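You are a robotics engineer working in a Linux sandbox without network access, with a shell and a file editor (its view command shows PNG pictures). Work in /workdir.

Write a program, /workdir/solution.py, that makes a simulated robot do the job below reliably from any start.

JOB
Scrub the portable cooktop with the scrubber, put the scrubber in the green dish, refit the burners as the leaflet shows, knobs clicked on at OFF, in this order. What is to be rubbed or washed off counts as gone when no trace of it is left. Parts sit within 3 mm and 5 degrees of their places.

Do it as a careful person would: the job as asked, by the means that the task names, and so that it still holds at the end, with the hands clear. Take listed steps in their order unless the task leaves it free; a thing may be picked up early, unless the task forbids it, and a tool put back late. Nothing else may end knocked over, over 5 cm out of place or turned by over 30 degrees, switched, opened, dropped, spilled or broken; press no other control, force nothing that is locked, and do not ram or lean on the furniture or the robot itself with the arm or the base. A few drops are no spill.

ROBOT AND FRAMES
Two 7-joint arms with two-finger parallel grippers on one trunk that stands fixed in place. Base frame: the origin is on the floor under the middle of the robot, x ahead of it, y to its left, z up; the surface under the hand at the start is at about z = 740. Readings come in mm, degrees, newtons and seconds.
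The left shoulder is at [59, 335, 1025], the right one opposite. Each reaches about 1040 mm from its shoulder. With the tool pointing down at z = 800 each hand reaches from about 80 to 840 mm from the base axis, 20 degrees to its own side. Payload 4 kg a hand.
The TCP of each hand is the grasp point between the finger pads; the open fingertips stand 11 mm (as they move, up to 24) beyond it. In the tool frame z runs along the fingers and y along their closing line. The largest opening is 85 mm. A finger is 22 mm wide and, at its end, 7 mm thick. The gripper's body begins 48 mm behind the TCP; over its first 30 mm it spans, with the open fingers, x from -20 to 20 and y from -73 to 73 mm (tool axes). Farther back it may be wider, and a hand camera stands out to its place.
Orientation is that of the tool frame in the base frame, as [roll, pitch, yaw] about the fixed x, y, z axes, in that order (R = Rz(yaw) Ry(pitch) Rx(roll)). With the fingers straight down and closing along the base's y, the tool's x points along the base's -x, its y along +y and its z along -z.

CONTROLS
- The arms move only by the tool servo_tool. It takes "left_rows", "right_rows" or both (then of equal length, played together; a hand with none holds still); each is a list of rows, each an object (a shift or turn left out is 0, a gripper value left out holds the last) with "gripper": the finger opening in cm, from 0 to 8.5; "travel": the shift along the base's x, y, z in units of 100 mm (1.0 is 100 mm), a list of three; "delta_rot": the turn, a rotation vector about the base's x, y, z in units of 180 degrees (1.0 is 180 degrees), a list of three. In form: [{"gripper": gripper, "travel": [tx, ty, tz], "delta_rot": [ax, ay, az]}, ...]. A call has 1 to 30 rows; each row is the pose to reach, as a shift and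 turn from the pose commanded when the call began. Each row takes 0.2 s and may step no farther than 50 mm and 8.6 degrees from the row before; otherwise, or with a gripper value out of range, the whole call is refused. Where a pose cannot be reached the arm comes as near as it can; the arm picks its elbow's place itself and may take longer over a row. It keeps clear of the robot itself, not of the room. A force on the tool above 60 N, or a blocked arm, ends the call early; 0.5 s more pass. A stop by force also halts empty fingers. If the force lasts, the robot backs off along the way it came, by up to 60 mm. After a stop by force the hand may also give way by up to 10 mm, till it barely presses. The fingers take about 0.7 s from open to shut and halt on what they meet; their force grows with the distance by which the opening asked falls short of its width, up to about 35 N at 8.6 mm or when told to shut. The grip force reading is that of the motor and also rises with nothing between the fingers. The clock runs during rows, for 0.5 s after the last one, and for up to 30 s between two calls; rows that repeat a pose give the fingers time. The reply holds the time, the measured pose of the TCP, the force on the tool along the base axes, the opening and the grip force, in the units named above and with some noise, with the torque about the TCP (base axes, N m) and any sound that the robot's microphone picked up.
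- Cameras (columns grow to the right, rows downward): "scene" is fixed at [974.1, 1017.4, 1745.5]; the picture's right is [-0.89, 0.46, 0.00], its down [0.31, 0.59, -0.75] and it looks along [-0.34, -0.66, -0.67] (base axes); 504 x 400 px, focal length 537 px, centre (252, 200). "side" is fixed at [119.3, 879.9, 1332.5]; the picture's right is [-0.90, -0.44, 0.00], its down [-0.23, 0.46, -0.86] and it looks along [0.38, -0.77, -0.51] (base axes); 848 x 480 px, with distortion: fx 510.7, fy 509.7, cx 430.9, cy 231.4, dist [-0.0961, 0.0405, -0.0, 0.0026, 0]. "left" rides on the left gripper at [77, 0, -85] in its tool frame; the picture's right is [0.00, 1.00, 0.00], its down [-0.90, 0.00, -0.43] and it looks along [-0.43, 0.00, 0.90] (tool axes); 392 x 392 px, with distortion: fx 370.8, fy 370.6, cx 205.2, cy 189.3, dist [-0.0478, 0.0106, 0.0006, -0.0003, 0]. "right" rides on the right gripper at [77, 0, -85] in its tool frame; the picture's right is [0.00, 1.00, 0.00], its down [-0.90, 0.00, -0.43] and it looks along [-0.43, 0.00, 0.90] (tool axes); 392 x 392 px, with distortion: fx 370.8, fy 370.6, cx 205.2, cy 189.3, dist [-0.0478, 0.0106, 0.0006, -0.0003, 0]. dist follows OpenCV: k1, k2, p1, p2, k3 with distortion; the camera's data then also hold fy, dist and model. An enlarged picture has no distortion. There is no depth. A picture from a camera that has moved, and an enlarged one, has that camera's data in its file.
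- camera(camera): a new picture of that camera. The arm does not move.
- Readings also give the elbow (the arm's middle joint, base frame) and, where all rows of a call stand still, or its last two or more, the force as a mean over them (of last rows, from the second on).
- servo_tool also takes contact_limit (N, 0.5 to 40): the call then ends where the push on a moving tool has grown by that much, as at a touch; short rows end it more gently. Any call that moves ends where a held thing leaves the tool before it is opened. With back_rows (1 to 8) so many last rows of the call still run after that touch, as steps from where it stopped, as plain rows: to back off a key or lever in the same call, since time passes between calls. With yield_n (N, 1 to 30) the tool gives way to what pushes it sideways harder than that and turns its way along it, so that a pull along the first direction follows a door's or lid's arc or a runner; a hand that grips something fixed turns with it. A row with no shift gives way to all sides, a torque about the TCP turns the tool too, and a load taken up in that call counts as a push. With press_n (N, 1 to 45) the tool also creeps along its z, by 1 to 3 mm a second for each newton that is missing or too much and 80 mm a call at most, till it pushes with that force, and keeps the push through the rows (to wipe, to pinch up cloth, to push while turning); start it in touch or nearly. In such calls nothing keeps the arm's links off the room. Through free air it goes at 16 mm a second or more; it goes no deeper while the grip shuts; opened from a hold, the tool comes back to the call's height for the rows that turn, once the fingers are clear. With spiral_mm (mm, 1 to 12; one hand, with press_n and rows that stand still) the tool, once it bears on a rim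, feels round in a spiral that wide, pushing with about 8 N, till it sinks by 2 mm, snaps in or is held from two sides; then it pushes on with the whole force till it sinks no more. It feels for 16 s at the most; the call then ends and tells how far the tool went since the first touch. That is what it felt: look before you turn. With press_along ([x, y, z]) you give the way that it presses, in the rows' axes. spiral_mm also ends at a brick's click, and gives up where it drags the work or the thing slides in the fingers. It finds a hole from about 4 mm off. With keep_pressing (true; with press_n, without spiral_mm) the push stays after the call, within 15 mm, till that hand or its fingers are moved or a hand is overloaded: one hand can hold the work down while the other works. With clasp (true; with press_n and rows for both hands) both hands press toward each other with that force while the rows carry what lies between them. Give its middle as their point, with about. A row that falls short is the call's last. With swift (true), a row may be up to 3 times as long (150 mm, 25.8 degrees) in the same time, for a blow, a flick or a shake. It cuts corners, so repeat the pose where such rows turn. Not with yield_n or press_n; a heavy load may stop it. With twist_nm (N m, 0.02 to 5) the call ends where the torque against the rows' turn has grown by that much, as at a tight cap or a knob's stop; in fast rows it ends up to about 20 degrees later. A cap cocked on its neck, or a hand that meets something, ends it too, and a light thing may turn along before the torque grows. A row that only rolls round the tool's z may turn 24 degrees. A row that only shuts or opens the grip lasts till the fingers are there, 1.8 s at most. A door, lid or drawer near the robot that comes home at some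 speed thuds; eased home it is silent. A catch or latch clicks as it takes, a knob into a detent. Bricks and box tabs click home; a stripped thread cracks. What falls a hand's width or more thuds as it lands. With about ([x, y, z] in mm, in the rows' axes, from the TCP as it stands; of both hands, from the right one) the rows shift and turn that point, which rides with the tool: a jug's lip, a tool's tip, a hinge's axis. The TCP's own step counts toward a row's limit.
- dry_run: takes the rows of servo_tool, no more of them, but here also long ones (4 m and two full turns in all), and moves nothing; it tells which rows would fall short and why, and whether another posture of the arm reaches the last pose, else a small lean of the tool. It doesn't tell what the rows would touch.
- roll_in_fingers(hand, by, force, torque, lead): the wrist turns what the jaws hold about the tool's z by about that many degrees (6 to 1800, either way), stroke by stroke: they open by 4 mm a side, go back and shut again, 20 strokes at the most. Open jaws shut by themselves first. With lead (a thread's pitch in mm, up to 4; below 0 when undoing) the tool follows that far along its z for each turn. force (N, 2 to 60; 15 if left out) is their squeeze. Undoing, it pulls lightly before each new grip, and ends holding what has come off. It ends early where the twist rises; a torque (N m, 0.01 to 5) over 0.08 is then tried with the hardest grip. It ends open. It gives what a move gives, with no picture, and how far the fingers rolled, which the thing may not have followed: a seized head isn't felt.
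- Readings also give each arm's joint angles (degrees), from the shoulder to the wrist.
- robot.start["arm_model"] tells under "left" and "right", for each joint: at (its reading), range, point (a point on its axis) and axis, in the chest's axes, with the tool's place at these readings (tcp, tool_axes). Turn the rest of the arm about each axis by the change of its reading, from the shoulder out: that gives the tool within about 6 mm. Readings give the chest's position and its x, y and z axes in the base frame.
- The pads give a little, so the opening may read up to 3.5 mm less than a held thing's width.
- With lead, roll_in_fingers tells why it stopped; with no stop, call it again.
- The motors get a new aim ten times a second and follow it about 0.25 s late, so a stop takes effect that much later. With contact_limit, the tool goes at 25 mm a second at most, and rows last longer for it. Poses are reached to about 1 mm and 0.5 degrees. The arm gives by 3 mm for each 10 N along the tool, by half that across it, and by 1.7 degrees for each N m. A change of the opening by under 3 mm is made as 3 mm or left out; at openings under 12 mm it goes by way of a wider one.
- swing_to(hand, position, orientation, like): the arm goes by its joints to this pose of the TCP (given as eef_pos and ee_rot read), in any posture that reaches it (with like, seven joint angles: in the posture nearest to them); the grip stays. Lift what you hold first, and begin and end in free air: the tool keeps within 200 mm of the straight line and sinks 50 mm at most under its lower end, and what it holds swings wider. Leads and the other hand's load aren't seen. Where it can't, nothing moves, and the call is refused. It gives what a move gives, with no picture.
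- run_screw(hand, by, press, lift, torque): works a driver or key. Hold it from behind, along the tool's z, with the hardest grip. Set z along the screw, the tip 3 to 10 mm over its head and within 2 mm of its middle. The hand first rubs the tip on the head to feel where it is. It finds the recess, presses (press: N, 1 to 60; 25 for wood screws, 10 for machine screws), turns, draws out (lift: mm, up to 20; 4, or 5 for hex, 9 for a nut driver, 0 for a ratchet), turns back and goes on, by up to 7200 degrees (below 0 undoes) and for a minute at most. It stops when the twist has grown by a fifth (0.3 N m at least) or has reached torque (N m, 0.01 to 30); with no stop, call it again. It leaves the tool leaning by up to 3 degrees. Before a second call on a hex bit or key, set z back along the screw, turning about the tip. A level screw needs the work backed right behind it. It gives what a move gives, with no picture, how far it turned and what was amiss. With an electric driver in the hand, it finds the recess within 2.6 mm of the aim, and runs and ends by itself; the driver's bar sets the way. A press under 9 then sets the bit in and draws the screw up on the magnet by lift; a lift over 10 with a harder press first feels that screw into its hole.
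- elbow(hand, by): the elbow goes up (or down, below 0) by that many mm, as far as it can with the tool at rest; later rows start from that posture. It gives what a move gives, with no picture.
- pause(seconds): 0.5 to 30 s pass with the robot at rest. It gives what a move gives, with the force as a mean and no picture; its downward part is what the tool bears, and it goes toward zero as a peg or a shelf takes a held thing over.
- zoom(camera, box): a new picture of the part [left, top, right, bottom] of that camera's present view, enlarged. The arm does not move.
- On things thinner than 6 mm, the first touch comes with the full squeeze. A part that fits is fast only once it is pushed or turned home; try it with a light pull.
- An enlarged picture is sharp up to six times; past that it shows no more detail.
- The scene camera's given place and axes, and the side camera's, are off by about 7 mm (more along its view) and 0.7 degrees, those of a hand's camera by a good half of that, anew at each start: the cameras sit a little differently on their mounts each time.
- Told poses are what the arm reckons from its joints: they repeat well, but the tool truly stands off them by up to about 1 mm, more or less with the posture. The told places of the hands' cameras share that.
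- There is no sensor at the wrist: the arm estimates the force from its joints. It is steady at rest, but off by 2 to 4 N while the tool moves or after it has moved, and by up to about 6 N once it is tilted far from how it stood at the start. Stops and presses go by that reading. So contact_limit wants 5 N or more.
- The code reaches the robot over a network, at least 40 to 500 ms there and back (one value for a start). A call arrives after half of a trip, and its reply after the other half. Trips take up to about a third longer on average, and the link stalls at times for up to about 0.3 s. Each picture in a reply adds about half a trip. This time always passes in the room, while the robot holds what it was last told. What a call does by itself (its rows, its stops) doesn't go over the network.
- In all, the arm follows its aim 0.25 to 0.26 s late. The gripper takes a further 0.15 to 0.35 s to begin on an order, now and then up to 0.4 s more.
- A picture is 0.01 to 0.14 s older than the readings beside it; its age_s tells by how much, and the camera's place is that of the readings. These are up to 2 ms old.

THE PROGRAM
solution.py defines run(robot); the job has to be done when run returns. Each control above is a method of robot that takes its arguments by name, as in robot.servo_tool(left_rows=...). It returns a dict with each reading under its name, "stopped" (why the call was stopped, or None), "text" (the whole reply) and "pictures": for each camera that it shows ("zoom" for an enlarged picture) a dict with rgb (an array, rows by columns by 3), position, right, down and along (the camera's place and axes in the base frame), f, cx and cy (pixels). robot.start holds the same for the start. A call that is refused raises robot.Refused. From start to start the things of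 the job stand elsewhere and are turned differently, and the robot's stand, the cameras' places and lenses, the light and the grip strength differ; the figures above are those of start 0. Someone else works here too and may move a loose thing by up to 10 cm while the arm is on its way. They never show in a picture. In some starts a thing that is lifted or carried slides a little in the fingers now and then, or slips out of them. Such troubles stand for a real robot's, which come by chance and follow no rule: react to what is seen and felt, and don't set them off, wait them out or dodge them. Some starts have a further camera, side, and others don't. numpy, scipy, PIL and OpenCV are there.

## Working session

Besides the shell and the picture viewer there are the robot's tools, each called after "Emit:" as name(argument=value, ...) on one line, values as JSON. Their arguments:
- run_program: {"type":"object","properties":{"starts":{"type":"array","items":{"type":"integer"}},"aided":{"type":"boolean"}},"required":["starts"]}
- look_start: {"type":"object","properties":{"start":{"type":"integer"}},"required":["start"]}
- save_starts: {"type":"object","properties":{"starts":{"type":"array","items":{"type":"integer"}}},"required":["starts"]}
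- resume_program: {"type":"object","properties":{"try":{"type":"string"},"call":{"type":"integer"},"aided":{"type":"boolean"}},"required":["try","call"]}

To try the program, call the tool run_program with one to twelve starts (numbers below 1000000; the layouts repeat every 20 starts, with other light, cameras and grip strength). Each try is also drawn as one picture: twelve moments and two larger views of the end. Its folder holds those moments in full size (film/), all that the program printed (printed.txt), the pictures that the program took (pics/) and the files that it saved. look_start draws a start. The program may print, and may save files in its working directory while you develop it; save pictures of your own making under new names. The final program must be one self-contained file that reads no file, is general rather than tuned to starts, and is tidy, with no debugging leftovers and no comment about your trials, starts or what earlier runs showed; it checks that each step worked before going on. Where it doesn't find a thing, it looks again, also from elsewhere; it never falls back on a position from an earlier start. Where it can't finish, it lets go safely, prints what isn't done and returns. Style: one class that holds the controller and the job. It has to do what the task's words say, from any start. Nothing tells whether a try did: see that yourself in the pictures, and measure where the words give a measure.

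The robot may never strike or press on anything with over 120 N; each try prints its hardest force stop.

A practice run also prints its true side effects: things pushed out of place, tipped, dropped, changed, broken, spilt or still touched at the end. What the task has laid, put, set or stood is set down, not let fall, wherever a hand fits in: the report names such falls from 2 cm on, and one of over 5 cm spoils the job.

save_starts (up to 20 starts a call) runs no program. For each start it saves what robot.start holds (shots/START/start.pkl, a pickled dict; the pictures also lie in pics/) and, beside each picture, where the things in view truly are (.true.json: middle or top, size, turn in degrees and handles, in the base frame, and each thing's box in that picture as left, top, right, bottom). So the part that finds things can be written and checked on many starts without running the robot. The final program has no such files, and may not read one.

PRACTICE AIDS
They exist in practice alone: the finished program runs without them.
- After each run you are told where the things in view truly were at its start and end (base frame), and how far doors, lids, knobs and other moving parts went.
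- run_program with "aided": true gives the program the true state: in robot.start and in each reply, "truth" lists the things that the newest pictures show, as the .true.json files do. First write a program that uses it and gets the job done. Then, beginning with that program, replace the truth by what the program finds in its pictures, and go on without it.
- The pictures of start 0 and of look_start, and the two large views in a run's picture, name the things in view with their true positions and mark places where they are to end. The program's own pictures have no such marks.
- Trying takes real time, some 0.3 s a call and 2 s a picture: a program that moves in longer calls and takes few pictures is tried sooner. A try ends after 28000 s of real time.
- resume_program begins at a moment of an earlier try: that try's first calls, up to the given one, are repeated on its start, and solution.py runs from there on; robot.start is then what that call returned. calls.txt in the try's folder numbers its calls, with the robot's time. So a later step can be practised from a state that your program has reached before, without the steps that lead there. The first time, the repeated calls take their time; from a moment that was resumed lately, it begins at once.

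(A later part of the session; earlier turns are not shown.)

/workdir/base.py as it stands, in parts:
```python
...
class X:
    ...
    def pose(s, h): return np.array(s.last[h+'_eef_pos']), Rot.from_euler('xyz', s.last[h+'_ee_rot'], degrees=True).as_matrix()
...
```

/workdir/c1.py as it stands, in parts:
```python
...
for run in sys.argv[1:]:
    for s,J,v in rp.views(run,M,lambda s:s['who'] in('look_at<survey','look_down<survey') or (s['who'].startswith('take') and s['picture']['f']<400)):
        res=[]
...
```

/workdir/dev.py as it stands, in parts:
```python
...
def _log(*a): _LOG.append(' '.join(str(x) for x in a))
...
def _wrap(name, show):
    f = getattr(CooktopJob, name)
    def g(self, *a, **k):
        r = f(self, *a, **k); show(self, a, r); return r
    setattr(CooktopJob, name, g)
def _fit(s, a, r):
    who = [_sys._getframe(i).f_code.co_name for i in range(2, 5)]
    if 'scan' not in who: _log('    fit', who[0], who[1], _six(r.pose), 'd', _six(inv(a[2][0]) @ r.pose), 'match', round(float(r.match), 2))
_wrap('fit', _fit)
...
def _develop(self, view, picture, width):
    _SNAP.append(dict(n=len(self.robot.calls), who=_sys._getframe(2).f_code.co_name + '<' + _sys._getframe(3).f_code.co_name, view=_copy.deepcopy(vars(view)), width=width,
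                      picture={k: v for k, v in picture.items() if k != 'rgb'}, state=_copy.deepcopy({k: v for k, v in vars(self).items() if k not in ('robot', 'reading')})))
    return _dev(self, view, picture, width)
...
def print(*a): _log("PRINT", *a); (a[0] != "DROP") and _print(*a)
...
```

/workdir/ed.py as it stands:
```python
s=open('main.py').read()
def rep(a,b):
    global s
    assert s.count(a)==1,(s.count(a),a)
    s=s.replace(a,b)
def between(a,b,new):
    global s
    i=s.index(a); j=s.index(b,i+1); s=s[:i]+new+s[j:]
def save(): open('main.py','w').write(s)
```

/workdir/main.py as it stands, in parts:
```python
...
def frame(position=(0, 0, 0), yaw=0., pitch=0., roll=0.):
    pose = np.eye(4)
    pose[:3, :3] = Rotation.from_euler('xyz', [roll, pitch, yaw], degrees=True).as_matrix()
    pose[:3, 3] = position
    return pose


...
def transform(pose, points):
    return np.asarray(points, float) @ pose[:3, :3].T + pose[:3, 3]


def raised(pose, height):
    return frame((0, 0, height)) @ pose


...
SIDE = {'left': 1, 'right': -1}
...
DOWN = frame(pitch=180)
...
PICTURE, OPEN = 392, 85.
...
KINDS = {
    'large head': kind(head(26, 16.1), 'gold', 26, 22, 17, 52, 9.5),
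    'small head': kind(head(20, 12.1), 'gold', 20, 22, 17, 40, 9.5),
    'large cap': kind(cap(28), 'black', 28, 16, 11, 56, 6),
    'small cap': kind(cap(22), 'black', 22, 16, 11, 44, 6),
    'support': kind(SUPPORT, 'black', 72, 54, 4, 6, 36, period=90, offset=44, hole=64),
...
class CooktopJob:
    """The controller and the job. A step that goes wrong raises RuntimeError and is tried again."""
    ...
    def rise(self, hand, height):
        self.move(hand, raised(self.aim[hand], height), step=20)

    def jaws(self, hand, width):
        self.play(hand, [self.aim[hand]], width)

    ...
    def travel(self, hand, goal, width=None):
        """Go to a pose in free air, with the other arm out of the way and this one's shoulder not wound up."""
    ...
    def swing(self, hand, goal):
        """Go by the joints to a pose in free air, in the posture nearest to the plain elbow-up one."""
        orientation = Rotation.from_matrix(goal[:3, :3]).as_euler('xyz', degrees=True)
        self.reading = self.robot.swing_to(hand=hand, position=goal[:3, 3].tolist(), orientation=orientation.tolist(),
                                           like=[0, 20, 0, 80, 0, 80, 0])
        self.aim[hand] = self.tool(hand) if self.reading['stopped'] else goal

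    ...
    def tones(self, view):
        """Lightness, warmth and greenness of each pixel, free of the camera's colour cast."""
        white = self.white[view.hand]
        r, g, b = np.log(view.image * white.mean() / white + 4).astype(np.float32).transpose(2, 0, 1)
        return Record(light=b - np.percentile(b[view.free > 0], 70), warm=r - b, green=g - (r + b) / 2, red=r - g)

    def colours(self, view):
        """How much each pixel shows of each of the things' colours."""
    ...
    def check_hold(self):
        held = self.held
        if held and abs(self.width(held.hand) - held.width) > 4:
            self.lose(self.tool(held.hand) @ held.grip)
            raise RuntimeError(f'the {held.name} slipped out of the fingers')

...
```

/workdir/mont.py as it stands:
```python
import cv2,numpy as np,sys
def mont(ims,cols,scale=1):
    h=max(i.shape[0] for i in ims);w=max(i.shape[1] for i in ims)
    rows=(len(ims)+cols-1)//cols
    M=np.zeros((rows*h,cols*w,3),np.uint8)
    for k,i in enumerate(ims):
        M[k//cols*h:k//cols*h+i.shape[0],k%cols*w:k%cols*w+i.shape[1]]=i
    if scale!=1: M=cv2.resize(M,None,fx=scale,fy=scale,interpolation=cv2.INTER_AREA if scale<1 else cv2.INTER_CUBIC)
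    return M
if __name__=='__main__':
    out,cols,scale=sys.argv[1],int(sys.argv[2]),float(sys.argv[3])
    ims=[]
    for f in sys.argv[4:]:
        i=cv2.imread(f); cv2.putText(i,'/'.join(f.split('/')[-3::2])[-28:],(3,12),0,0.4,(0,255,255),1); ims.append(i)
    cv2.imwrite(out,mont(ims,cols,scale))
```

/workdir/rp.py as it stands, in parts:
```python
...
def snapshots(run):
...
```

```bash
cat /tmp/o1 /tmp/o2 | cut -c1-200 | sed 's/look_down<survey/S/; s/look_at<survey/S/; s/_start/-/' | head -70; cat /tmp/o1 /tmp/o2 | wc -l
```

```text
012-105 154 S rel only [] abs only [(('knob', 612, 352), 0.53)]
012-105 211 S rel only [] abs only [(('knob', 612, 353), 0.55)]
012-106 113 take<refit rel only [(('support', 374, -270), 0.4)] abs only []
012-106 143 take<refit rel only [] abs only [(('support', 359, 380), 0.45)]
012-106 165 take<refit rel only [] abs only [(('support', 358, 381), 0.38)]
012-106 230 take<refit rel only [] abs only [(('support', 360, 380), 0.42)]
012-107 133 take<refit rel only [(('support', 423, -221), 0.44)] abs only []
012-108 224 take<refit rel only [] abs only [(('support', 378, 344), 0.43)]
012-109 57 take<scrub rel only [] abs only [(('small cap', 502, -260), 0.53)]
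012-109 166 take<refit rel only [] abs only [(('support', 349, 437), 0.39)]
012-109 187 take<refit rel only [] abs only [(('support', 383, -214), 0.4)]
012-110 218 take<refit rel only [] abs only [(('support', 425, 390), 0.46)]
012-111 218 take<refit rel only [] abs only [(('support', 375, 490), 0.42)]
012-123 107 take<refit rel only [(('support', 310, -313), 0.4)] abs only []
012-123 210 take<refit rel only [(('support', 312, -313), 0.48)] abs only []
013-112 129 take<refit rel only [] abs only [(('support', 427, 463), 0.39)]
013-112 150 take<refit rel only [] abs only [(('support', 427, -217), 0.4)]
013-112 159 take<refit rel only [] abs only [(('support', 427, -217), 0.41)]
013-113 130 take<refit rel only [] abs only [(('support', 315, 331), 0.37)]
013-114 156 take<refit rel only [(('support', 342, -266), 0.39)] abs only []
013-114 200 take<refit rel only [] abs only [(('support', 316, 383), 0.41)]
013-115 52 take<scrub rel only [(('large cap', 445, -385), 0.43)] abs only []
013-115 90 take<refit rel only [] abs only [(('support', 324, -372), 0.45)]
013-115 111 take<refit rel only [] abs only [(('support', 329, 279), 0.4)]
013-115 130 take<refit rel only [] abs only [(('support', 328, 281), 0.39)]
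013-115 151 take<refit rel only [(('support', 323, -370), 0.39)] abs only []
013-115 213 take<refit rel only [] abs only [(('knob', 521, 379), 0.46)]
013-116 89 take<refit rel only [(('support', 336, -231), 0.4)] abs only []
013-116 171 take<refit rel only [(('support', 340, -229), 0.47)] abs only []
013-117 54 take<scrub rel only [] abs only [(('support', 416, -342), 0.42)]
013-117 116 take<refit rel only [] abs only [(('support', 411, 336), 0.41)]
013-117 200 take<refit rel only [] abs only [(('support', 412, 335), 0.43)]
[458, 472]
013-119 95 take<refit rel only [(('support', 324, -323), 0.43)] abs only []
013-121 129 take<refit rel only [] abs only [(('support', 323, 390), 0.39)]
013-124 194 take<refit rel only [] abs only [(('support', 375, 439), 0.41)]
015-125 90 take<refit rel only [] abs only [(('support', 374, -221), 0.42)]
015-125 145 take<refit rel only [] abs only [(('support', 373, 440), 0.38)]
015-125 166 take<refit rel only [] abs only [(('support', 373, -220), 0.42)]
015-126 110 take<refit rel only [] abs only [(('support', 359, 379), 0.38)]
015-126 129 take<refit rel only [] abs only [(('support', 359, 380), 0.39)]
015-126 150 take<refit rel only [] abs only [(('support', 373, -269), 0.41)]
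015-127 139 take<refit rel only [(('support', 425, -220), 0.44)] abs only []
015-127 163 take<refit rel only [] abs only [(('support', 419, 423), 0.41)]
015-127 206 take<refit rel only [] abs only [(('support', 425, -220), 0.43)]
015-127 250 take<refit rel only [] abs only [(('support', 420, 424), 0.41)]
015-128 98 take<refit rel only [(('support', 382, -330), 0.41)] abs only []
015-128 212 take<refit rel only [] abs only [(('support', 378, 345), 0.45)]
015-129 93 take<refit rel only [(('support', 382, -216), 0.4)] abs only []
015-129 133 take<refit rel only [] abs only [(('support', 351, 437), 0.4)]
015-129 154 take<refit rel only [] abs only [(('support', 382, -215), 0.4)]
015-129 198 take<refit rel only [] abs only [(('support', 352, 436), 0.42)]
015-130 165 take<refit rel only [] abs only [(('support', 413, -271), 0.39)]
015-138 49 S rel only [(('small cap', 236, -561), 0.42)] abs only []
015-138 117 take<refit rel only [] abs only [(('support', 373, 290), 0.39)]
015-138 136 take<refit rel only [] abs only [(('support', 374, 291), 0.39)]
015-142 90 take<refit rel only [(('support', 376, -227), 0.43)] abs only []
015-142 130 take<refit rel only [] abs only [(('support', 374, 440), 0.41)]
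015-142 188 take<refit rel only [] abs only [(('support', 375, 439), 0.41)]
015-142 210 take<refit rel only [(('support', 382, -223), 0.49)] abs only []
[427, 440]
61
```

```bash
cd /workdir && cat > /tmp/e.py <<'E'
exec(open('ed.py').read())
between("    def tones(self, view):","    def colours(",'''    def tones(self, view):
        """Lightness, warmth, greenness and redness of each pixel, taking the burners' metal as plain grey."""
        white = self.white[view.hand]
        r, g, b = np.log((view.image / white * white.mean() + 4) / (white.mean() + 4), dtype=np.float32).transpose(2, 0, 1)
        return Record(light=b, warm=r - b, green=g - (r + b) / 2, red=r - g)

''')
save()
E
python /tmp/e.py; cat > x2.py <<'E'

# ---- experiment: let each part fall once, in the course of the job
_TN = {'scrubber': 'scrubber', 'small head': 'small burner head', 'large head': 'large burner head', 'small cap': 'small burner cap', 'large cap': 'large burner cap', 'support': 'pan support', 'knob': 'burner knob'}
_line_up = CooktopJob.line_up
def _dropping(self, shape, site, seats):
    key = (self.held.name, len(self.fitted))
    if not hasattr(self, 'rng'): self.rng = np.random.default_rng(int(abs(self.robot.start['pictures']['scene']['position'][0] * 1000))); self.done = set()
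    rng = self.rng
    if key not in self.done:
        self.done.add(key)
        if rng.random() < _P:
            hand, name = self.held.hand, self.held.name
            a = self.aim[hand]; share = rng.uniform(0, .8)
            xy = a[:2, 3] * (1 - share) + site[:2, 3] * share
            flip = rng.random() < _FLIP * (.3 if name == 'support' else 1)
            up = frame((*xy, 915 + 30 * (name == 'support'))); up[:3, :3] = a[:3, :3]
            self.travel(hand, up)
            if flip:
                self.travel(hand, raised(up, 40))
                self.swing(hand, frame((*xy, 900 + 40 * (name == 'support')), roll=-SIDE[hand] * rng.uniform(85, 115)) @ frame(yaw=180 + rng.choice([0, 90, -90])) @ DOWN)
            self.jaws(hand, OPEN)
            if flip:
                self.rise(hand, 60); self.swing(hand, raised(up, 40))
            self.jaws(hand, 0)
            print('DROP', name, flip, np.round(xy))
            self.check_hold()
    return _line_up(self, shape, site, seats)
CooktopJob.line_up = _dropping
def _ex(s, a, r):
    tr = [(t['centre'], t['tilt']) for t in s.reading.get('truth', []) if t['name'] == _TN[a[0]]]
    g = s.colour[1]
    _log('    EXAMINE', a[0], np.round(a[1][:3, 3]), r is not None, np.round(transform(g.pose, (0, 0, KINDS[a[0]].height / 2)), 1), 'tilt', round(np.degrees(np.arccos(np.clip(g.pose[2, 2], -1, 1)))), 'match', round(g.match, 2), 'col', round(s.colour[0], 2), 'TRUE', tr)
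_wrap('examine', _ex)
E
cat > bx.sh <<'E'
#!/bin/bash
cd /workdir; (cat main.py dev.py; echo "_P, _FLIP = $1, $2"; cat x2.py) > solution.py; python -c "import ast;ast.parse(open('solution.py').read())"
E
chmod +x bx.sh; sed -i "s/if k not in ('robot', 'reading')})))/if k not in ('robot', 'reading', 'colour', 'rng')})))/; s/if 'scan' not in who:/if 'scan' not in who and 'recognise' not in who:/" dev.py; ./bx.sh .6 .7; grep -n "colour', 'rng'" dev.py | head -2
```

```text
43:                      picture={k: v for k, v in picture.items() if k != 'rgb'}, state=_copy.deepcopy({k: v for k, v in vars(self).items() if k not in ('robot', 'reading', 'colour', 'rng')})))
```

Emit:
run_program(starts=[0,21,23,25], aided=true)

```text
start 0: the program ran to its end; ended at 1057 s after 533 calls; force stops 0; side effects: hob scrubber was dropped, not set down; picture: runs/016_start0/film.png
truly, at the start (base frame, mm): scrubber middle [472.0, -365.0, 762.0], turned 135.0 degrees; portable cooktop middle [562.0, 100.0, 783.0], turned -90.0 degrees; green dish top [683.0, -221.0, 749.0], turned -178.0 degrees; large burner head middle [575.0, 497.0, 755.0], turned -88.0 degrees; large burner cap middle [578.0, 402.0, 752.0], turned -88.0 degrees; pan support middle [458.0, 443.0, 771.0], turned -88.0 degrees; small burner head middle [594.0, -170.0, 755.0], turned -90.0 degrees; small burner cap middle [592.0, -247.0, 752.0], turned -81.0 degrees; pan support middle [475.0, -220.0, 771.0], turned -90.0 degrees; burner knob middle [658.0, 495.0, 758.0], turned -123.0 degrees; burner knob middle [668.0, 368.0, 758.0], turned -152.0 degrees; knob tray middle [545.0, 446.0, 745.0], turned -88.0 degrees; scrubber tray middle [562.0, -220.0, 745.0], turned -90.0 degrees
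truly, at the end (base frame, mm): scrubber middle [568.0, -149.0, 769.0], turned -62.0 degrees; portable cooktop middle [562.0, 100.0, 783.0], turned -90.0 degrees; green dish top [683.0, -221.0, 749.0], turned -178.0 degrees; large burner head middle [575.0, 497.0, 755.0], turned -88.0 degrees; large burner cap middle [578.0, 402.0, 752.0], turned -88.0 degrees; pan support middle [458.0, 443.0, 771.0], turned -88.0 degrees; small burner head middle [594.0, -170.0, 755.0], turned -91.0 degrees; small burner cap middle [592.0, -247.0, 752.0], turned -81.0 degrees; pan support middle [475.0, -220.0, 771.0], turned -90.0 degrees; burner knob middle [658.0, 495.0, 758.0], turned -123.0 degrees; burner knob middle [668.0, 368.0, 758.0], turned -152.0 degrees; knob tray middle [545.0, 446.0, 745.0], turned -88.0 degrees; scrubber tray middle [562.0, -220.0, 745.0], turned -90.0 degrees; green dish middle [683.0, -221.0, 752.0], turned -178.0 degrees
put the scrubber in the dish: the scrubber slipped out of the fingers
put the scrubber in the dish: the scrubber was not found
put the scrubber in the dish: the scrubber was not found
put the scrubber in the dish: the scrubber was not found
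put the scrubber in the dish: the scrubber was not found
put the scrubber in the dish: the scrubber was not found
put the scrubber in the dish: the scrubber was not found
put the scrubber in the dish: the scrubber was not found
Not done: put the scrubber in the dish; leave no marks; fit the small head on the small burner; fit the large head on the large burner; fit the large cap on the large burner; fit the small cap on the small burner; fit the support on the small burner; fit the support on the large burner; fit the knob on the large stem; fit the knob on the small stem

start 21: the program ran to its end; ended at 648 s after 346 calls; force stops 0; side effects: none; picture: runs/016_start21/film.png
truly, at the start (base frame, mm): scrubber middle [504.0, -355.0, 766.0], turned -13.0 degrees; portable cooktop middle [459.0, 66.0, 783.0], turned -91.0 degrees; green dish top [506.0, -216.0, 749.0], turned -92.0 degrees; large burner head middle [444.0, 440.0, 755.0], turned -90.0 degrees; large burner cap middle [444.0, 345.0, 752.0], turned -90.0 degrees; pan support middle [325.0, 390.0, 771.0], turned -90.0 degrees; small burner head middle [426.0, -228.0, 755.0], turned -91.0 degrees; small burner cap middle [424.0, -323.0, 752.0], turned -91.0 degrees; pan support middle [306.0, -276.0, 771.0], turned -91.0 degrees; burner knob middle [558.0, 557.0, 754.0], turned -89.0 degrees; burner knob middle [515.0, 371.0, 758.0], turned -65.0 degrees; green dish middle [506.0, -216.0, 752.0], turned -92.0 degrees; scrubber tray middle [393.0, -278.0, 745.0], turned -91.0 degrees; knob tray middle [412.0, 390.0, 745.0], turned -90.0 degrees; portable cooktop leaflet middle [755.0, 74.0, 873.0], turned -92.0 degrees
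truly, at the end (base frame, mm): scrubber middle [506.0, -216.0, 771.0], turned -75.0 degrees; portable cooktop middle [459.0, 66.0, 783.0], turned -91.0 degrees; green dish top [506.0, -216.0, 749.0], turned -92.0 degrees; large burner head middle [494.0, 166.0, 822.0], turned -120.0 degrees; large burner cap middle [464.0, 318.0, 752.0], turned -19.0 degrees; pan support middle [325.0, 390.0, 771.0], turned -90.0 degrees; small burner head middle [492.0, -35.0, 822.0], turned -70.0 degrees; small burner cap middle [424.0, -323.0, 752.0], turned -91.0 degrees; pan support middle [306.0, -276.0, 771.0], turned -91.0 degrees; burner knob middle [558.0, 557.0, 754.0], turned -89.0 degrees; burner knob middle [515.0, 371.0, 758.0], turned -65.0 degrees; knob tray middle [412.0, 390.0, 745.0], turned -90.0 degrees; scrubber tray middle [393.0, -278.0, 745.0], turned -91.0 degrees; green dish middle [506.0, -216.0, 752.0], turned -92.0 degrees
put the scrubber in the dish: the scrubber slipped out of the fingers
fit the small head on the small burner: the small head slipped out of the fingers
fit the large cap on the large burner: the large cap slipped out of the fingers
fit the large cap on the large burner: it found no way there; nothing moved
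fit the large cap on the large burner: it found no way there; nothing moved
fit the large cap on the large burner: it found no way there; nothing moved
fit the large cap on the large burner: it found no way there; nothing moved
fit the large cap on the large burner: it found no way there; nothing moved
fit the large cap on the large burner: it found no way there; nothing moved
fit the large cap on the large burner: it found no way there; nothing moved
Not done: fit the large cap on the large burner; fit the small cap on the small burner; fit the support on the small burner; fit the support on the large burner; fit the knob on the large stem; fit the knob on the small stem

start 23: the program ran to its end; ended at 1446 s after 655 calls; force stops 0; side effects: none; picture: runs/016_start23/film.png
truly, at the start (base frame, mm): scrubber middle [536.0, -392.0, 766.0], turned -50.0 degrees; portable cooktop middle [379.0, 12.0, 783.0], turned 89.0 degrees; green dish top [523.0, -273.0, 749.0], turned -94.0 degrees; large burner head middle [430.0, 400.0, 755.0], turned -94.0 degrees; large burner cap middle [424.0, 305.0, 752.0], turned -94.0 degrees; pan support middle [308.0, 358.0, 771.0], turned -94.0 degrees; small burner head middle [434.0, -271.0, 755.0], turned -94.0 degrees; small burner cap middle [427.0, -366.0, 752.0], turned -94.0 degrees; pan support middle [312.0, -312.0, 771.0], turned -94.0 degrees; burner knob middle [541.0, 415.0, 758.0], turned 143.0 degrees; burner knob middle [507.0, 334.0, 758.0], turned -135.0 degrees; green dish middle [523.0, -273.0, 752.0], turned -94.0 degrees; scrubber tray middle [399.0, -319.0, 745.0], turned -94.0 degrees; portable cooktop leaflet middle [754.0, 45.0, 873.0], turned -101.0 degrees; knob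 tray middle [395.0, 352.0, 745.0], turned -94.0 degrees
truly, at the end (base frame, mm): scrubber middle [523.0, -272.0, 771.0], turned -75.0 degrees; portable cooktop middle [379.0, 12.0, 783.0], turned 89.0 degrees; green dish top [523.0, -273.0, 749.0], turned -94.0 degrees; large burner head middle [342.0, -87.0, 822.0], turned -144.0 degrees; large burner cap middle [341.0, -86.0, 835.0], turned -68.0 degrees; pan support middle [283.0, 245.0, 802.0], turned -79.0 degrees; small burner head middle [347.0, 113.0, 822.0], turned -95.0 degrees; small burner cap middle [347.0, 113.0, 835.0], turned -81.0 degrees; pan support middle [348.0, 113.0, 830.0], turned 179.0 degrees; burner knob middle [541.0, 415.0, 758.0], turned 143.0 degrees; burner knob middle [507.0, 334.0, 758.0], turned -135.0 degrees; green dish middle [523.0, -273.0, 752.0], turned -94.0 degrees; scrubber tray middle [399.0, -319.0, 745.0], turned -94.0 degrees; knob tray middle [395.0, 352.0, 745.0], turned -94.0 degrees
put the scrubber in the dish: it found no way there; nothing moved
fit the small head on the small burner: it found no way there; nothing moved
fit the large cap on the large burner: the large cap slipped out of the fingers
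fit the small cap on the small burner: it found no way there; nothing moved
fit the support on the small burner: the support slipped out of the fingers
fit the support on the small burner: the support was not found
fit the support on the small burner: the support did not drop into its seat
fit the support on the small burner: the support did not drop into its seat
fit the support on the small burner: the support did not drop into its seat
fit the support on the large burner: the support was not found
fit the support on the large burner: the support was not found
fit the support on the large burner: the fingers met something beside the support
fit the support on the large burner: the fingers met something beside the support
fit the support on the large burner: the fingers met something beside the support
fit the support on the large burner: the fingers met something beside the support
fit the support on the large burner: the fingers met something beside the support
fit the support on the large burner: the fingers met something beside the support
Not done: fit the support on the large burner; fit the knob on the large stem; fit the knob on the small stem

start 25: the program ran to its end; ended at 650 s after 366 calls; force stops 0; side effects: none; picture: runs/016_start25/film.png
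truly, at the start (base frame, mm): scrubber middle [535.0, -418.0, 762.0], turned 7.0 degrees; portable cooktop middle [413.0, 106.0, 783.0], turned -91.0 degrees; green dish top [582.0, -165.0, 749.0], turned -90.0 degrees; large burner head middle [494.0, 490.0, 755.0], turned -90.0 degrees; large burner cap middle [494.0, 395.0, 752.0], turned -90.0 degrees; pan support middle [375.0, 440.0, 771.0], turned -90.0 degrees; small burner head middle [498.0, -196.0, 755.0], turned 131.0 degrees; small burner cap middle [494.0, -265.0, 752.0], turned -90.0 degrees; pan support middle [375.0, -220.0, 771.0], turned -90.0 degrees; burner knob middle [579.0, 439.0, 758.0], turned -178.0 degrees; burner knob middle [693.0, 376.0, 754.0], turned -146.0 degrees; scrubber tray middle [462.0, -220.0, 745.0], turned -90.0 degrees; green dish middle [582.0, -165.0, 752.0], turned -90.0 degrees
truly, at the end (base frame, mm): scrubber middle [582.0, -165.0, 771.0], turned 105.0 degrees; portable cooktop middle [413.0, 106.0, 783.0], turned -91.0 degrees; green dish top [582.0, -165.0, 749.0], turned -90.0 degrees; large burner head middle [450.0, 205.0, 822.0], turned 168.0 degrees; large burner cap middle [449.0, 205.0, 835.0], turned -121.0 degrees; pan support middle [449.0, 204.0, 830.0], turned -91.0 degrees; small burner head middle [445.0, 4.0, 822.0], turned 107.0 degrees; small burner cap middle [445.0, 4.0, 835.0], turned -91.0 degrees; pan support middle [444.0, 4.0, 830.0], turned -91.0 degrees; burner knob middle [320.0, 253.0, 820.0], turned -91.0 degrees; burner knob middle [314.0, -37.0, 820.0], turned -91.0 degrees; knob tray middle [462.0, 440.0, 745.0], turned -90.0 degrees; scrubber tray middle [462.0, -220.0, 745.0], turned -90.0 degrees; green dish middle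 [582.0, -165.0, 752.0], turned -90.0 degrees
fit the small head on the small burner: the small head is no longer where it was
fit the small head on the small burner: the small head slipped out of the fingers
fit the large head on the large burner: the large head slipped out of the fingers
fit the large cap on the large burner: it found no way there; nothing moved
fit the support on the small burner: the support slipped out of the fingers
fit the support on the large burner: the support slipped out of the fingers
fit the knob on the small stem: it found no way there; nothing moved
The job is done.
```

```bash
cd /workdir && for r in 016_start0 016_start21 016_start23 016_start25; do echo == $r; grep -E "DROP|EXAMINE|REFUSED|PRINT|hand_over" runs/$r/log.txt | sed -E 's/play<//; s/, /,/g' | cut -c1-230 | head -${N:-34}; done
```

```text
== 016_start0
PRINT DROP scrubber False [ 565. -105.]
PRINT put the scrubber in the dish: the scrubber slipped out of the fingers
    EXAMINE scrubber [ 572. -160.  764.] False [ 567.4 -149.1  768.3] tilt 152 match 0.77 col 0.0 TRUE [([568.0,-149.0,769.0],151)]
    EXAMINE scrubber [546. -80. 826.] False [541.1 -87.1 840. ] tilt 74 match 0.24 col 0.0 TRUE [([568.0,-149.0,769.0],151)]
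    EXAMINE scrubber [ 528. -138.  764.] False [ 517.9 -137.4  760.8] tilt 15 match 0.18 col 0.0 TRUE [([568.0,-149.0,769.0],151)]
    EXAMINE scrubber [ 570. -150.  764.] False [ 567.4 -149.3  767.9] tilt 152 match 0.76 col 0.0 TRUE [([568.0,-149.0,769.0],151)]
    EXAMINE scrubber [ 560. -158.  764.] False [ 567.6 -149.3  768.3] tilt 152 match 0.73 col 0.0 TRUE [([568.0,-149.0,769.0],151)]
    EXAMINE scrubber [568. -40. 826.] False [590.4 -35.9 823.3] tilt 14 match 0.16 col 0.0 TRUE [([568.0,-149.0,769.0],151)]
PRINT put the scrubber in the dish: the scrubber was not found
PRINT put the scrubber in the dish: the scrubber was not found
PRINT put the scrubber in the dish: the scrubber was not found
    EXAMINE scrubber [ 564. -152.  764.] False [ 567.5 -148.9  768.3] tilt 151 match 0.75 col 0.0 TRUE [([568.0,-149.0,769.0],151)]
    EXAMINE scrubber [ 682. -228.  764.] False [ 698.2 -226.9  765.7] tilt 8 match 0.22 col 0.0 TRUE [([568.0,-149.0,769.0],151)]
    EXAMINE scrubber [ 700. -150.  764.] False [ 710.  -135.7  744.6] tilt 153 match 0.22 col 0.0 TRUE [([568.0,-149.0,769.0],151)]
    EXAMINE scrubber [ 572. -158.  764.] False [ 567.4 -149.2  768.3] tilt 151 match 0.77 col 0.0 TRUE [([568.0,-149.0,769.0],151)]
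    EXAMINE scrubber [ 562. -148.  764.] False [ 567.6 -149.2  768.6] tilt 152 match 0.72 col 0.0 TRUE [([568.0,-149.0,769.0],151)]
    EXAMINE scrubber [ 680. -226.  764.] False [ 697.7 -226.3  764. ] tilt 10 match 0.23 col 0.0 TRUE [([568.0,-149.0,769.0],151)]
PRINT put the scrubber in the dish: the scrubber was not found
PRINT put the scrubber in the dish: the scrubber was not found
PRINT put the scrubber in the dish: the scrubber was not found
    EXAMINE scrubber [ 564. -152.  764.] False [ 567.7 -149.   768.4] tilt 152 match 0.72 col 0.0 TRUE [([568.0,-149.0,769.0],151)]
    EXAMINE scrubber [ 682. -228.  764.] False [ 698.2 -227.2  766.5] tilt 7 match 0.22 col 0.0 TRUE [([568.0,-149.0,769.0],151)]
    EXAMINE scrubber [ 700. -148.  764.] False [ 701.2 -135.4  760. ] tilt 25 match 0.24 col 0.0 TRUE [([568.0,-149.0,769.0],151)]
    EXAMINE scrubber [ 572. -158.  764.] False [ 567.6 -149.   768.1] tilt 152 match 0.71 col 0.0 TRUE [([568.0,-149.0,769.0],151)]
    EXAMINE scrubber [ 562. -148.  764.] False [ 567.6 -149.1  768.3] tilt 152 match 0.72 col 0.0 TRUE [([568.0,-149.0,769.0],151)]
    EXAMINE scrubber [ 698. -148.  764.] False [ 704.  -135.5  757.2] tilt 18 match 0.28 col 0.0 TRUE [([568.0,-149.0,769.0],151)]
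PRINT put the scrubber in the dish: the scrubber was not found
PRINT Not done: put the scrubber in the dish; leave no marks; fit the small head on the small burner; fit the large head on the large burner; fit the large cap on the large burner; fit the small cap on the small burner; fit the su
== 016_start21
PRINT DROP scrubber True [ 469. -170.]
PRINT put the scrubber in the dish: the scrubber slipped out of the fingers
    EXAMINE scrubber [ 424. -104.  826.] True [ 423.8 -103.2  825.4] tilt 0 match 0.65 col 1.0 TRUE [([424.0,-103.0,825.0],0)]
PRINT DROP small head False [ 429. -219.]
PRINT fit the small head on the small burner: the small head slipped out of the fingers
    EXAMINE small head [ 426. -218.  753.] True [ 428.5 -218.8  755. ] tilt 0 match 0.77 col 1.0 TRUE [([429.0,-219.0,755.0],0)]
PRINT DROP large cap True [464. 276.]
PRINT fit the large cap on the large burner: the large cap slipped out of the fingers
    EXAMINE large cap [462. 318. 750.] True [462.8 317.9 751.1] tilt 180 match 0.64 col 0.98 TRUE [([462.0,318.0,752.0],180)]
#214 398.0 travel<hand_over l 12 [470.5,0.4,1019.7] [179.9,0.2,-89.8] F [-0.1,-1.2,-0.2] w 56.0 q [20,35,-35,68,19,82,36] ['hardest press of base,trunk or arm so far: 74 N','stops so far: 1']
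#215 swing_to REFUSED it found no way there; nothing moved
PRINT fit the large cap on the large burner: it found no way there; nothing moved
#217 399.9 travel<hand_over l 1 [469.9,-0.3,1020.2] [-180.0,0.0,-89.8] F [0.5,-1.5,0.7] w 56.0 q [20,35,-35,68,19,82,36] ['hardest press of base,trunk or arm so far: 74 N','stops so far: 1']
#218 409.0 swing<hand_over<take l 0 [470.3,-0.3,1019.8] [179.6,80.1,89.7] F [-1.4,-1.7,-0.2] w 56.0 q [-34,58,-61,112,-61,35,-40] ['hardest press of base,trunk or arm so far: 74 N','stops so far: 1']
#219 410.4 jaws<hand_over r 1 [500.3,-379.5,1079.6] [-179.9,-0.1,90.2] F [1.8,0.2,0.8] w 78.8 q [-44,31,-66,76,28,89,71] ['hardest press of base,trunk or arm so far: 74 N','stops so far: 1']
#220 swing_to REFUSED it found no way there; nothing moved
#221 411.7 jaws<hand_over r 1 [500.3,-379.5,1079.6] [-179.9,-0.1,90.2] F [1.7,0.2,0.8] w 85.2 q [-44,31,-66,76,28,89,71] ['hardest press of base,trunk or arm so far: 74 N','stops so far: 1']
#222 413.8 move<hand_over r 7 [499.9,-380.1,1210.1] [-180.0,-0.1,90.2] F [-0.3,0.1,-0.5] w 85.2 q [-34,29,-63,50,28,113,76] ['hardest press of base,trunk or arm so far: 74 N','stops so far: 1']
#223 415.8 swing<hand_over<take r 0 [500.1,-379.2,1079.3] [-180.0,-0.2,90.2] F [1.3,0.2,2.1] w 85.2 q [-44,31,-66,77,28,89,71] ['hardest press of base,trunk or arm so far: 74 N','stops so far: 1']
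#224 swing_to REFUSED it found no way there; nothing moved
PRINT fit the large cap on the large burner: it found no way there; nothing moved
    EXAMINE large cap [462. 318. 750.] True [462.7 317.1 751.3] tilt 180 match 0.65 col 1.0 TRUE [([462.0,317.0,752.0],180)]
#249 467.0 travel<hand_over l 12 [469.9,0.2,1019.0] [-179.8,-0.2,-89.9] F [-1.2,-0.5,-0.1] w 56.0 q [8,46,-69,68,43,91,21] ['hardest press of base,trunk or arm so far: 74 N','stops so far: 1']
#250 475.6 swing<hand_over<take l 0 [470.2,-0.3,1020.0] [-179.9,79.8,90.2] F [-3.2,-1.5,-0.1] w 56.0 q [-33,58,-61,112,-61,35,-41] ['hardest press of base,trunk or arm so far: 74 N','stops so far: 1']
#251 476.7 jaws<hand_over r 1 [500.3,-379.5,1079.4] [-180.0,-0.2,90.2] F [0.1,0.3,0.2] w 78.5 q [-44,31,-66,77,28,89,71] ['hardest press of base,trunk or arm so far: 74 N','stops so far: 1']
#252 swing_to REFUSED it found no way there; nothing moved
#253 478.1 jaws<hand_over r 1 [500.3,-379.5,1079.4] [-180.0,-0.2,90.2] F [0.2,0.2,0.1] w 85.2 q [-44,31,-66,77,28,89,71] ['hardest press of base,trunk or arm so far: 74 N','stops so far: 1']
#254 480.2 move<hand_over r 7 [500.1,-379.4,1209.1] [-180.0,-0.3,90.2] F [0.9,-1.0,-0.9] w 85.2 q [-35,29,-63,50,28,112,76] ['hardest press of base,trunk or arm so far: 74 N','stops so far: 1']
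#255 482.3 swing<hand_over<take r 0 [500.3,-379.3,1079.5] [-179.8,-0.1,90.2] F [0.5,0.3,2.0] w 85.2 q [-44,31,-66,76,28,90,71] ['hardest press of base,trunk or arm so far: 74 N','stops so far: 1']
#256 swing_to REFUSED it found no way there; nothing moved
PRINT fit the large cap on the large burner: it found no way there; nothing moved
#258 484.2 travel<hand_over l 1 [470.2,-0.4,1020.0] [-179.8,79.8,90.2] F [-3.0,-0.8,0.6] w 56.0 q [-33,58,-61,112,-61,35,-41] ['hardest press of base,trunk or arm so far: 74 N','stops so far: 1']
#259 485.1 swing<hand_over<take l 0 [470.2,-0.4,1020.0] [-179.9,79.8,90.2] F [-2.9,-0.6,0.5] w 56.0 q [-33,58,-61,112,-61,35,-41] ['hardest press of base,trunk or arm so far: 74 N','stops so far: 1']
#260 486.1 jaws<hand_over r 1 [500.6,-379.1,1079.6] [-179.8,-0.1,90.2] F [0.4,0.1,2.1] w 78.5 q [-44,31,-66,76,28,90,71] ['hardest press of base,trunk or arm so far: 74 N','stops so far: 1']
== 016_start23
#74 swing_to REFUSED it found no way there; nothing moved
PRINT put the scrubber in the dish: it found no way there; nothing moved
#106 swing_to REFUSED it found no way there; nothing moved
PRINT fit the small head on the small burner: it found no way there; nothing moved
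PRINT DROP large cap True [395. 166.]
PRINT fit the large cap on the large burner: the large cap slipped out of the fingers
    EXAMINE large cap [404. 226. 750.] True [404.1 226.8 754.5] tilt 162 match 0.64 col 1.0 TRUE [([404.0,227.0,755.0],162)]
#174 296.7 travel<hand_over l 10 [470.8,-0.2,1019.6] [-179.8,-12.2,-92.9] F [-0.5,1.4,-1.6] w 55.5 q [19,28,-21,77,0,68,54] 
#175 306.4 swing<hand_over<take l 0 [469.6,-0.1,1020.0] [179.6,75.0,89.7] F [1.3,0.3,-1.6] w 55.5 q [-33,53,-60,111,-58,35,-47] 
#176 307.6 jaws<hand_over r 1 [500.3,-379.3,1079.6] [-179.7,0.0,90.3] F [0.5,-0.3,1.5] w 78.7 q [-44,31,-66,76,28,89,71] 
#177 312.7 swing<hand_over<take r 0 [470.4,-180.9,1062.7] [-105.1,0.0,0.1] F [1.9,-1.7,0.4] w 78.7 q [-43,38,-34,104,-54,75,41] 
#178 314.2 move<hand_over r 4 [469.9,-65.1,1031.1] [-105.0,0.0,0.0] F [1.6,-1.5,-0.8] w 78.7 q [-31,41,-38,111,-65,58,48] 
#180 zoom look<hand_over<take [112,105,296,289]
    fit measure hand_over [470.3,-2.7,1014.4,-75.0,-0.1,-179.5] d [-0.3,0.0,0.5,0.0,-0.5,0.0] match 0.81
#183 321.5 jaws<hand_over l 1 [469.8,0.0,1019.8] [179.5,75.0,89.6] F [2.1,1.4,-0.8] w 77.5 q [-33,53,-60,111,-58,35,-47] 
#184 323.5 move<hand_over l 7 [469.9,126.2,1053.1] [179.4,74.9,89.6] F [1.6,1.3,-0.9] w 77.5 q [-48,46,-56,108,-47,55,-55] 
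#185 331.0 swing<hand_over<take l 0 [499.8,460.7,1079.8] [179.7,-0.1,-90.0] F [-1.4,0.3,-0.2] w 77.5 q [-53,35,-69,73,32,92,79] 
#186 337.2 swing<hand_over<take r 0 [499.7,-379.9,1080.1] [-179.9,0.2,89.9] F [1.0,-0.9,-2.0] w 55.9 q [-44,31,-66,76,28,89,71] 
#208 swing_to REFUSED it found no way there; nothing moved
PRINT fit the small cap on the small burner: it found no way there; nothing moved
PRINT DROP support False [344. 247.]
PRINT fit the support on the small burner: the support slipped out of the fingers
    EXAMINE support [314. 210. 769.] False [317.  208.5 748. ] tilt 175 match 0.41 col 0.63 TRUE [([314.0,232.0,807.0],36),([312.0,-312.0,771.0],0)]
    EXAMINE support [300. 176. 769.] False [308.5 196.1 750.5] tilt 174 match 0.34 col 0.6 TRUE [([314.0,232.0,807.0],36),([312.0,-312.0,771.0],0)]
    EXAMINE support [320. 142. 830.] False [318.4 176.5 750.8] tilt 140 match 0.37 col 0.44 TRUE [([314.0,232.0,807.0],36),([312.0,-312.0,771.0],0)]
    EXAMINE support [306. 204. 769.] False [313.5 226.5 803.4] tilt 30 match 0.37 col 0.89 TRUE [([314.0,232.0,807.0],36),([312.0,-312.0,771.0],0)]
    EXAMINE support [320. 238. 830.] False [314.9 205.6 748.1] tilt 169 match 0.48 col 0.66 TRUE [([314.0,232.0,807.0],36),([312.0,-312.0,771.0],0)]
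    EXAMINE support [310.  96. 769.] False [263.3 105.3 715. ] tilt 178 match 0.05 col 0.43 TRUE [([314.0,232.0,807.0],36),([312.0,-312.0,771.0],0)]
PRINT fit the support on the small burner: the support was not found
PRINT fit the support on the small burner: the support did not drop into its seat
PRINT fit the support on the small burner: the support did not drop into its seat
    EXAMINE support [ 310. -312.  769.] True [ 308.9 -313.3  771.5] tilt 0 match 0.69 col 1.0 TRUE [([289.0,239.0,803.0],30),([309.0,-313.0,771.0],0)]
PRINT fit the support on the small burner: the support did not drop into its seat
PRINT fit the support on the large burner: the support was not found
== 016_start25
PRINT fit the small head on the small burner: the small head is no longer where it was
PRINT DROP small head False [450. -84.]
PRINT fit the small head on the small burner: the small head slipped out of the fingers
    EXAMINE small head [ 454. -168.  753.] True [ 453.1 -169.1  755.2] tilt 0 match 0.81 col 1.0 TRUE [([453.0,-169.0,755.0],0)]
PRINT DROP large head False [482. 413.]
PRINT fit the large head on the large burner: the large head slipped out of the fingers
    EXAMINE large head [478. 432. 753.] True [476.5 435.1 760.7] tilt 34 match 0.77 col 1.0 TRUE [([476.0,435.0,761.0],34)]
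#197 swing_to REFUSED it found no way there; nothing moved
PRINT fit the large cap on the large burner: it found no way there; nothing moved
PRINT DROP support False [ 408. -179.]
PRINT fit the support on the small burner: the support slipped out of the fingers
    EXAMINE support [ 380. -204.  769.] True [ 380.4 -203.8  770.9] tilt 0 match 0.73 col 1.0 TRUE [([375.0,440.0,771.0],0),([381.0,-204.0,771.0],0)]
PRINT DROP support False [427. 344.]
PRINT fit the support on the large burner: the support slipped out of the fingers
    EXAMINE support [370. 312. 769.] True [387.3 332.4 808.7] tilt 37 match 0.64 col 1.0 TRUE [([387.0,332.0,809.0],38),([444.0,4.0,830.0],0)]
#352 swing_to REFUSED it found no way there; nothing moved
PRINT fit the knob on the small stem: it found no way there; nothing moved
PRINT The job is done.
```

```bash
cd /workdir && grep -nE "EXAMINE|PRINT" runs/016_start23/log.txt | tail -22 | sed -E 's/play<//; s/, /,/g' | cut -c1-200; grep -B8 -m1 "met something" runs/016_start23/log.txt | sed -E 's/play<//; s/, /,/g' | cut -c1-260; grep -n -m3 "hardest" runs/016_start21/log.txt | cut -c1-400
```

```text
334:    EXAMINE support [320. 238. 830.] False [314.9 205.6 748.1] tilt 169 match 0.48 col 0.66 TRUE [([314.0,232.0,807.0],36),([312.0,-312.0,771.0],0)]
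342:    EXAMINE support [310.  96. 769.] False [263.3 105.3 715. ] tilt 178 match 0.05 col 0.43 TRUE [([314.0,232.0,807.0],36),([312.0,-312.0,771.0],0)]
343:PRINT fit the support on the small burner: the support was not found
389:PRINT fit the support on the small burner: the support did not drop into its seat
399:PRINT fit the support on the small burner: the support did not drop into its seat
419:    EXAMINE support [ 310. -312.  769.] True [ 308.9 -313.3  771.5] tilt 0 match 0.69 col 1.0 TRUE [([289.0,239.0,803.0],30),([309.0,-313.0,771.0],0)]
435:PRINT fit the support on the small burner: the support did not drop into its seat
498:PRINT fit the support on the large burner: the support was not found
550:PRINT fit the support on the large burner: the support was not found
564:    EXAMINE support [ 344. -110.  769.] True [326.9 -85.8 749.1] tilt 144 match 0.59 col 0.32 TRUE [([283.0,245.0,802.0],28),([348.0,113.0,830.0],0)]
570:PRINT fit the support on the large burner: the fingers met something beside the support
584:    EXAMINE support [ 342. -110.  769.] True [330.3 -88.2 751. ] tilt 147 match 0.57 col 0.33 TRUE [([283.0,245.0,802.0],28),([348.0,113.0,830.0],0)]
590:PRINT fit the support on the large burner: the fingers met something beside the support
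604:    EXAMINE support [ 342. -110.  769.] True [328.4 -94.4 748.2] tilt 143 match 0.62 col 0.36 TRUE [([283.0,245.0,802.0],28),([348.0,113.0,830.0],0)]
610:PRINT fit the support on the large burner: the fingers met something beside the support
624:    EXAMINE support [ 342. -110.  769.] True [329.2 -86.4 750.3] tilt 146 match 0.58 col 0.36 TRUE [([283.0,245.0,802.0],28),([348.0,113.0,830.0],0)]
629:PRINT fit the support on the large burner: the fingers met something beside the support
642:    EXAMINE support [342. -88. 769.] True [338.3 -95.5 752.2] tilt 151 match 0.61 col 0.41 TRUE [([283.0,245.0,802.0],28),([348.0,113.0,830.0],0)]
648:PRINT fit the support on the large burner: the fingers met something beside the support
662:    EXAMINE support [ 342. -110.  769.] True [330.2 -84.9 751.8] tilt 145 match 0.59 col 0.38 TRUE [([283.0,245.0,802.0],28),([348.0,113.0,830.0],0)]
668:PRINT fit the support on the large burner: the fingers met something beside the support
671:PRINT Not done: fit the support on the large burner; fit the knob on the large stem; fit the knob on the small stem
#538 1075.3 travel<look_at r 8 [372.8,-60.9,995.2] [180.0,8.4,60.1] F [1.1,-1.0,-0.5] w 85.1 q [10,31,-51,87,24,82,-4] 
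#540 zoom look<look_at<examine [42,0,366,324]
    EXAMINE support [ 344. -110.  769.] True [326.9 -85.8 749.1] tilt 144 match 0.59 col 0.32 TRUE [([283.0,245.0,802.0],28),([348.0,113.0,830.0],0)]
#541 1105.3 park<travel r 9 [499.7,-379.5,1079.9] [-179.8,0.1,90.1] F [0.7,0.6,-0.4] w 85.1 q [-43,30,-64,76,27,89,72] 
#542 1106.8 swing<park<travel r 0 [500.2,-379.9,1080.1] [-179.8,0.1,90.1] F [0.7,0.5,-1.0] w 85.1 q [-44,30,-65,76,27,89,71] 
#543 1111.2 travel<pick l 15 [372.3,-77.2,922.6] [144.2,-5.7,-102.0] F [-1.1,-1.1,-1.9] w 30.4 q [22,66,-57,49,20,102,39] 
#544 1112.4 move<pick l 3 [326.0,-75.1,859.6] [144.9,-5.9,-101.9] F [5.1,-3.7,9.6] w 33.8 q [20,66,-57,65,20,87,36] 
#545 1113.6 move<close_on l 10 [325.9,-75.4,860.1] [144.7,-5.6,-102.1] F [-0.1,-1.0,2.2] w 33.1 q [20,66,-56,65,20,88,36] ["stopped in row 3 (left hand): the force on the tool changed by as much as was asked; the commanded pose now lies on the row's line,as fa
PRINT fit the support on the large burner: the fingers met something beside the support
88:#74 147.7 swing<_dropping<stow_scrubber r 0 [426.7, -138.9, 869.9] [-109.0, -1.3, 14.0] F [0.7, 0.2, -0.3] w 22.0 q [-39, 65, -42, 105, -32, 54, 49] ['the right upper arm leant on something, up to 76 N', 'hardest press of base, trunk or arm so far: 74 N', 'stops so far: 1', 'stopped (right hand): the arm was blocked (upper arm on something outside); the commanded pose is now the measured one']
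89:#75 149.4 play<jaws<_dropping r 1 [426.6, -138.8, 869.9] [-109.0, -1.3, 14.0] F [0.8, 0.1, 0.0] w 85.2 q [-39, 65, -42, 105, -32, 54, 49] ['hardest press of base, trunk or arm so far: 74 N', 'stops so far: 1']
90:#76 150.8 play<move<rise r 4 [426.5, -139.3, 929.9] [-109.2, -1.3, 13.9] F [1.2, -1.8, -1.7] w 85.2 q [-40, 57, -45, 106, -34, 59, 44] ['hardest press of base, trunk or arm so far: 74 N', 'stops so far: 1']
```

```bash
cd /workdir && python - <<'E'
import rp
sn=rp.snapshots('016_start23'); print([(s['n'],s['who'][-8:]) for s in sn if 'exam' in s['who'] or 'over' in s['who']])
E
```

```text
[(24, 'ook_over'), (42, 'ook_over'), (51, 'ver<pick'), (96, 'ver<pick'), (121, 'ver<pick'), (140, 'ver<pick'), (159, 'ook_over'), (162, '<examine'), (165, '<examine'), (168, '<examine'), (180, 'ver<take'), (198, 'ver<pick'), (223, 'ver<pick'), (239, 'ook_over'), (242, '<examine'), (245, '<examine'), (248, '<examine'), (252, '<examine'), (255, '<examine'), (258, '<examine'), (262, '<examine'), (265, '<examine'), (268, '<examine'), (271, 'ook_over'), (274, 'ook_over'), (277, 'ook_over'), (280, 'ook_over'), (283, 'ook_over'), (286, 'ook_over'), (291, 'ook_over'), (294, 'ook_over'), (297, 'ook_over'), (300, 'ook_over'), (305, '<examine'), (308, '<examine'), (311, '<examine'), (315, '<examine'), (318, '<examine'), (321, '<examine'), (325, '<examine'), (328, '<examine'), (331, '<examine'), (336, 'ook_over'), (339, 'ook_over'), (342, 'ook_over'), (345, 'ook_over'), (348, 'ook_over'), (351, 'ook_over'), (356, 'ook_over'), (361, 'ver<pick'), (392, 'ook_over'), (395, '<examine'), (398, '<examine'), (401, '<examine'), (428, 'ook_over'), (433, 'ook_over'), (438, 'ook_over'), (443, 'ook_over'), (448, 'ook_over'), (451, 'ook_over'), (456, 'ook_over'), (461, 'ook_over'), (466, 'ook_over'),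 (469, 'ook_over'), (472, 'ook_over'), (479, 'ook_over'), (484, 'ook_over'), (489, 'ook_over'), (494, 'ook_over'), (499, 'ook_over'), (502, 'ook_over'), (507, 'ook_over'), (512, 'ook_over'), (517, 'ook_over'), (520, 'ook_over'), (523, 'ook_over'), (530, 'ook_over'), (533, '<examine'), (537, '<examine'), (540, '<examine'), (552, 'ook_over'), (555, '<examine'), (559, '<examine'), (562, '<examine'), (574, 'ook_over'), (577, '<examine'), (581, '<examine'), (584, '<examine'), (596, 'ook_over'), (599, '<examine'), (603, '<examine'), (606, '<examine'), (615, 'ook_over'), (619, '<examine'), (623, '<examine'), (626, '<examine'), (638, 'ook_over'), (641, '<examine'), (645, '<examine'), (648, '<examine')]
```

```bash
cd /workdir && python - <<'E'
import cv2,glob
from mont import mont
ims=[]
for s in range(20):
    im=cv2.imread(f'shots/{s}/pics/000_scene.png') if glob.glob(f'shots/{s}/pics/000_scene.png') else cv2.imread(glob.glob(f'shots/{s}/**/*scene.png',recursive=True)[0])
    cv2.putText(im,str(s),(5,25),0,.9,(0,255,255),2); ims.append(im)
cv2.imwrite('v/a.png',mont(ims,5,.62))
E
```

```text
(no output)
```

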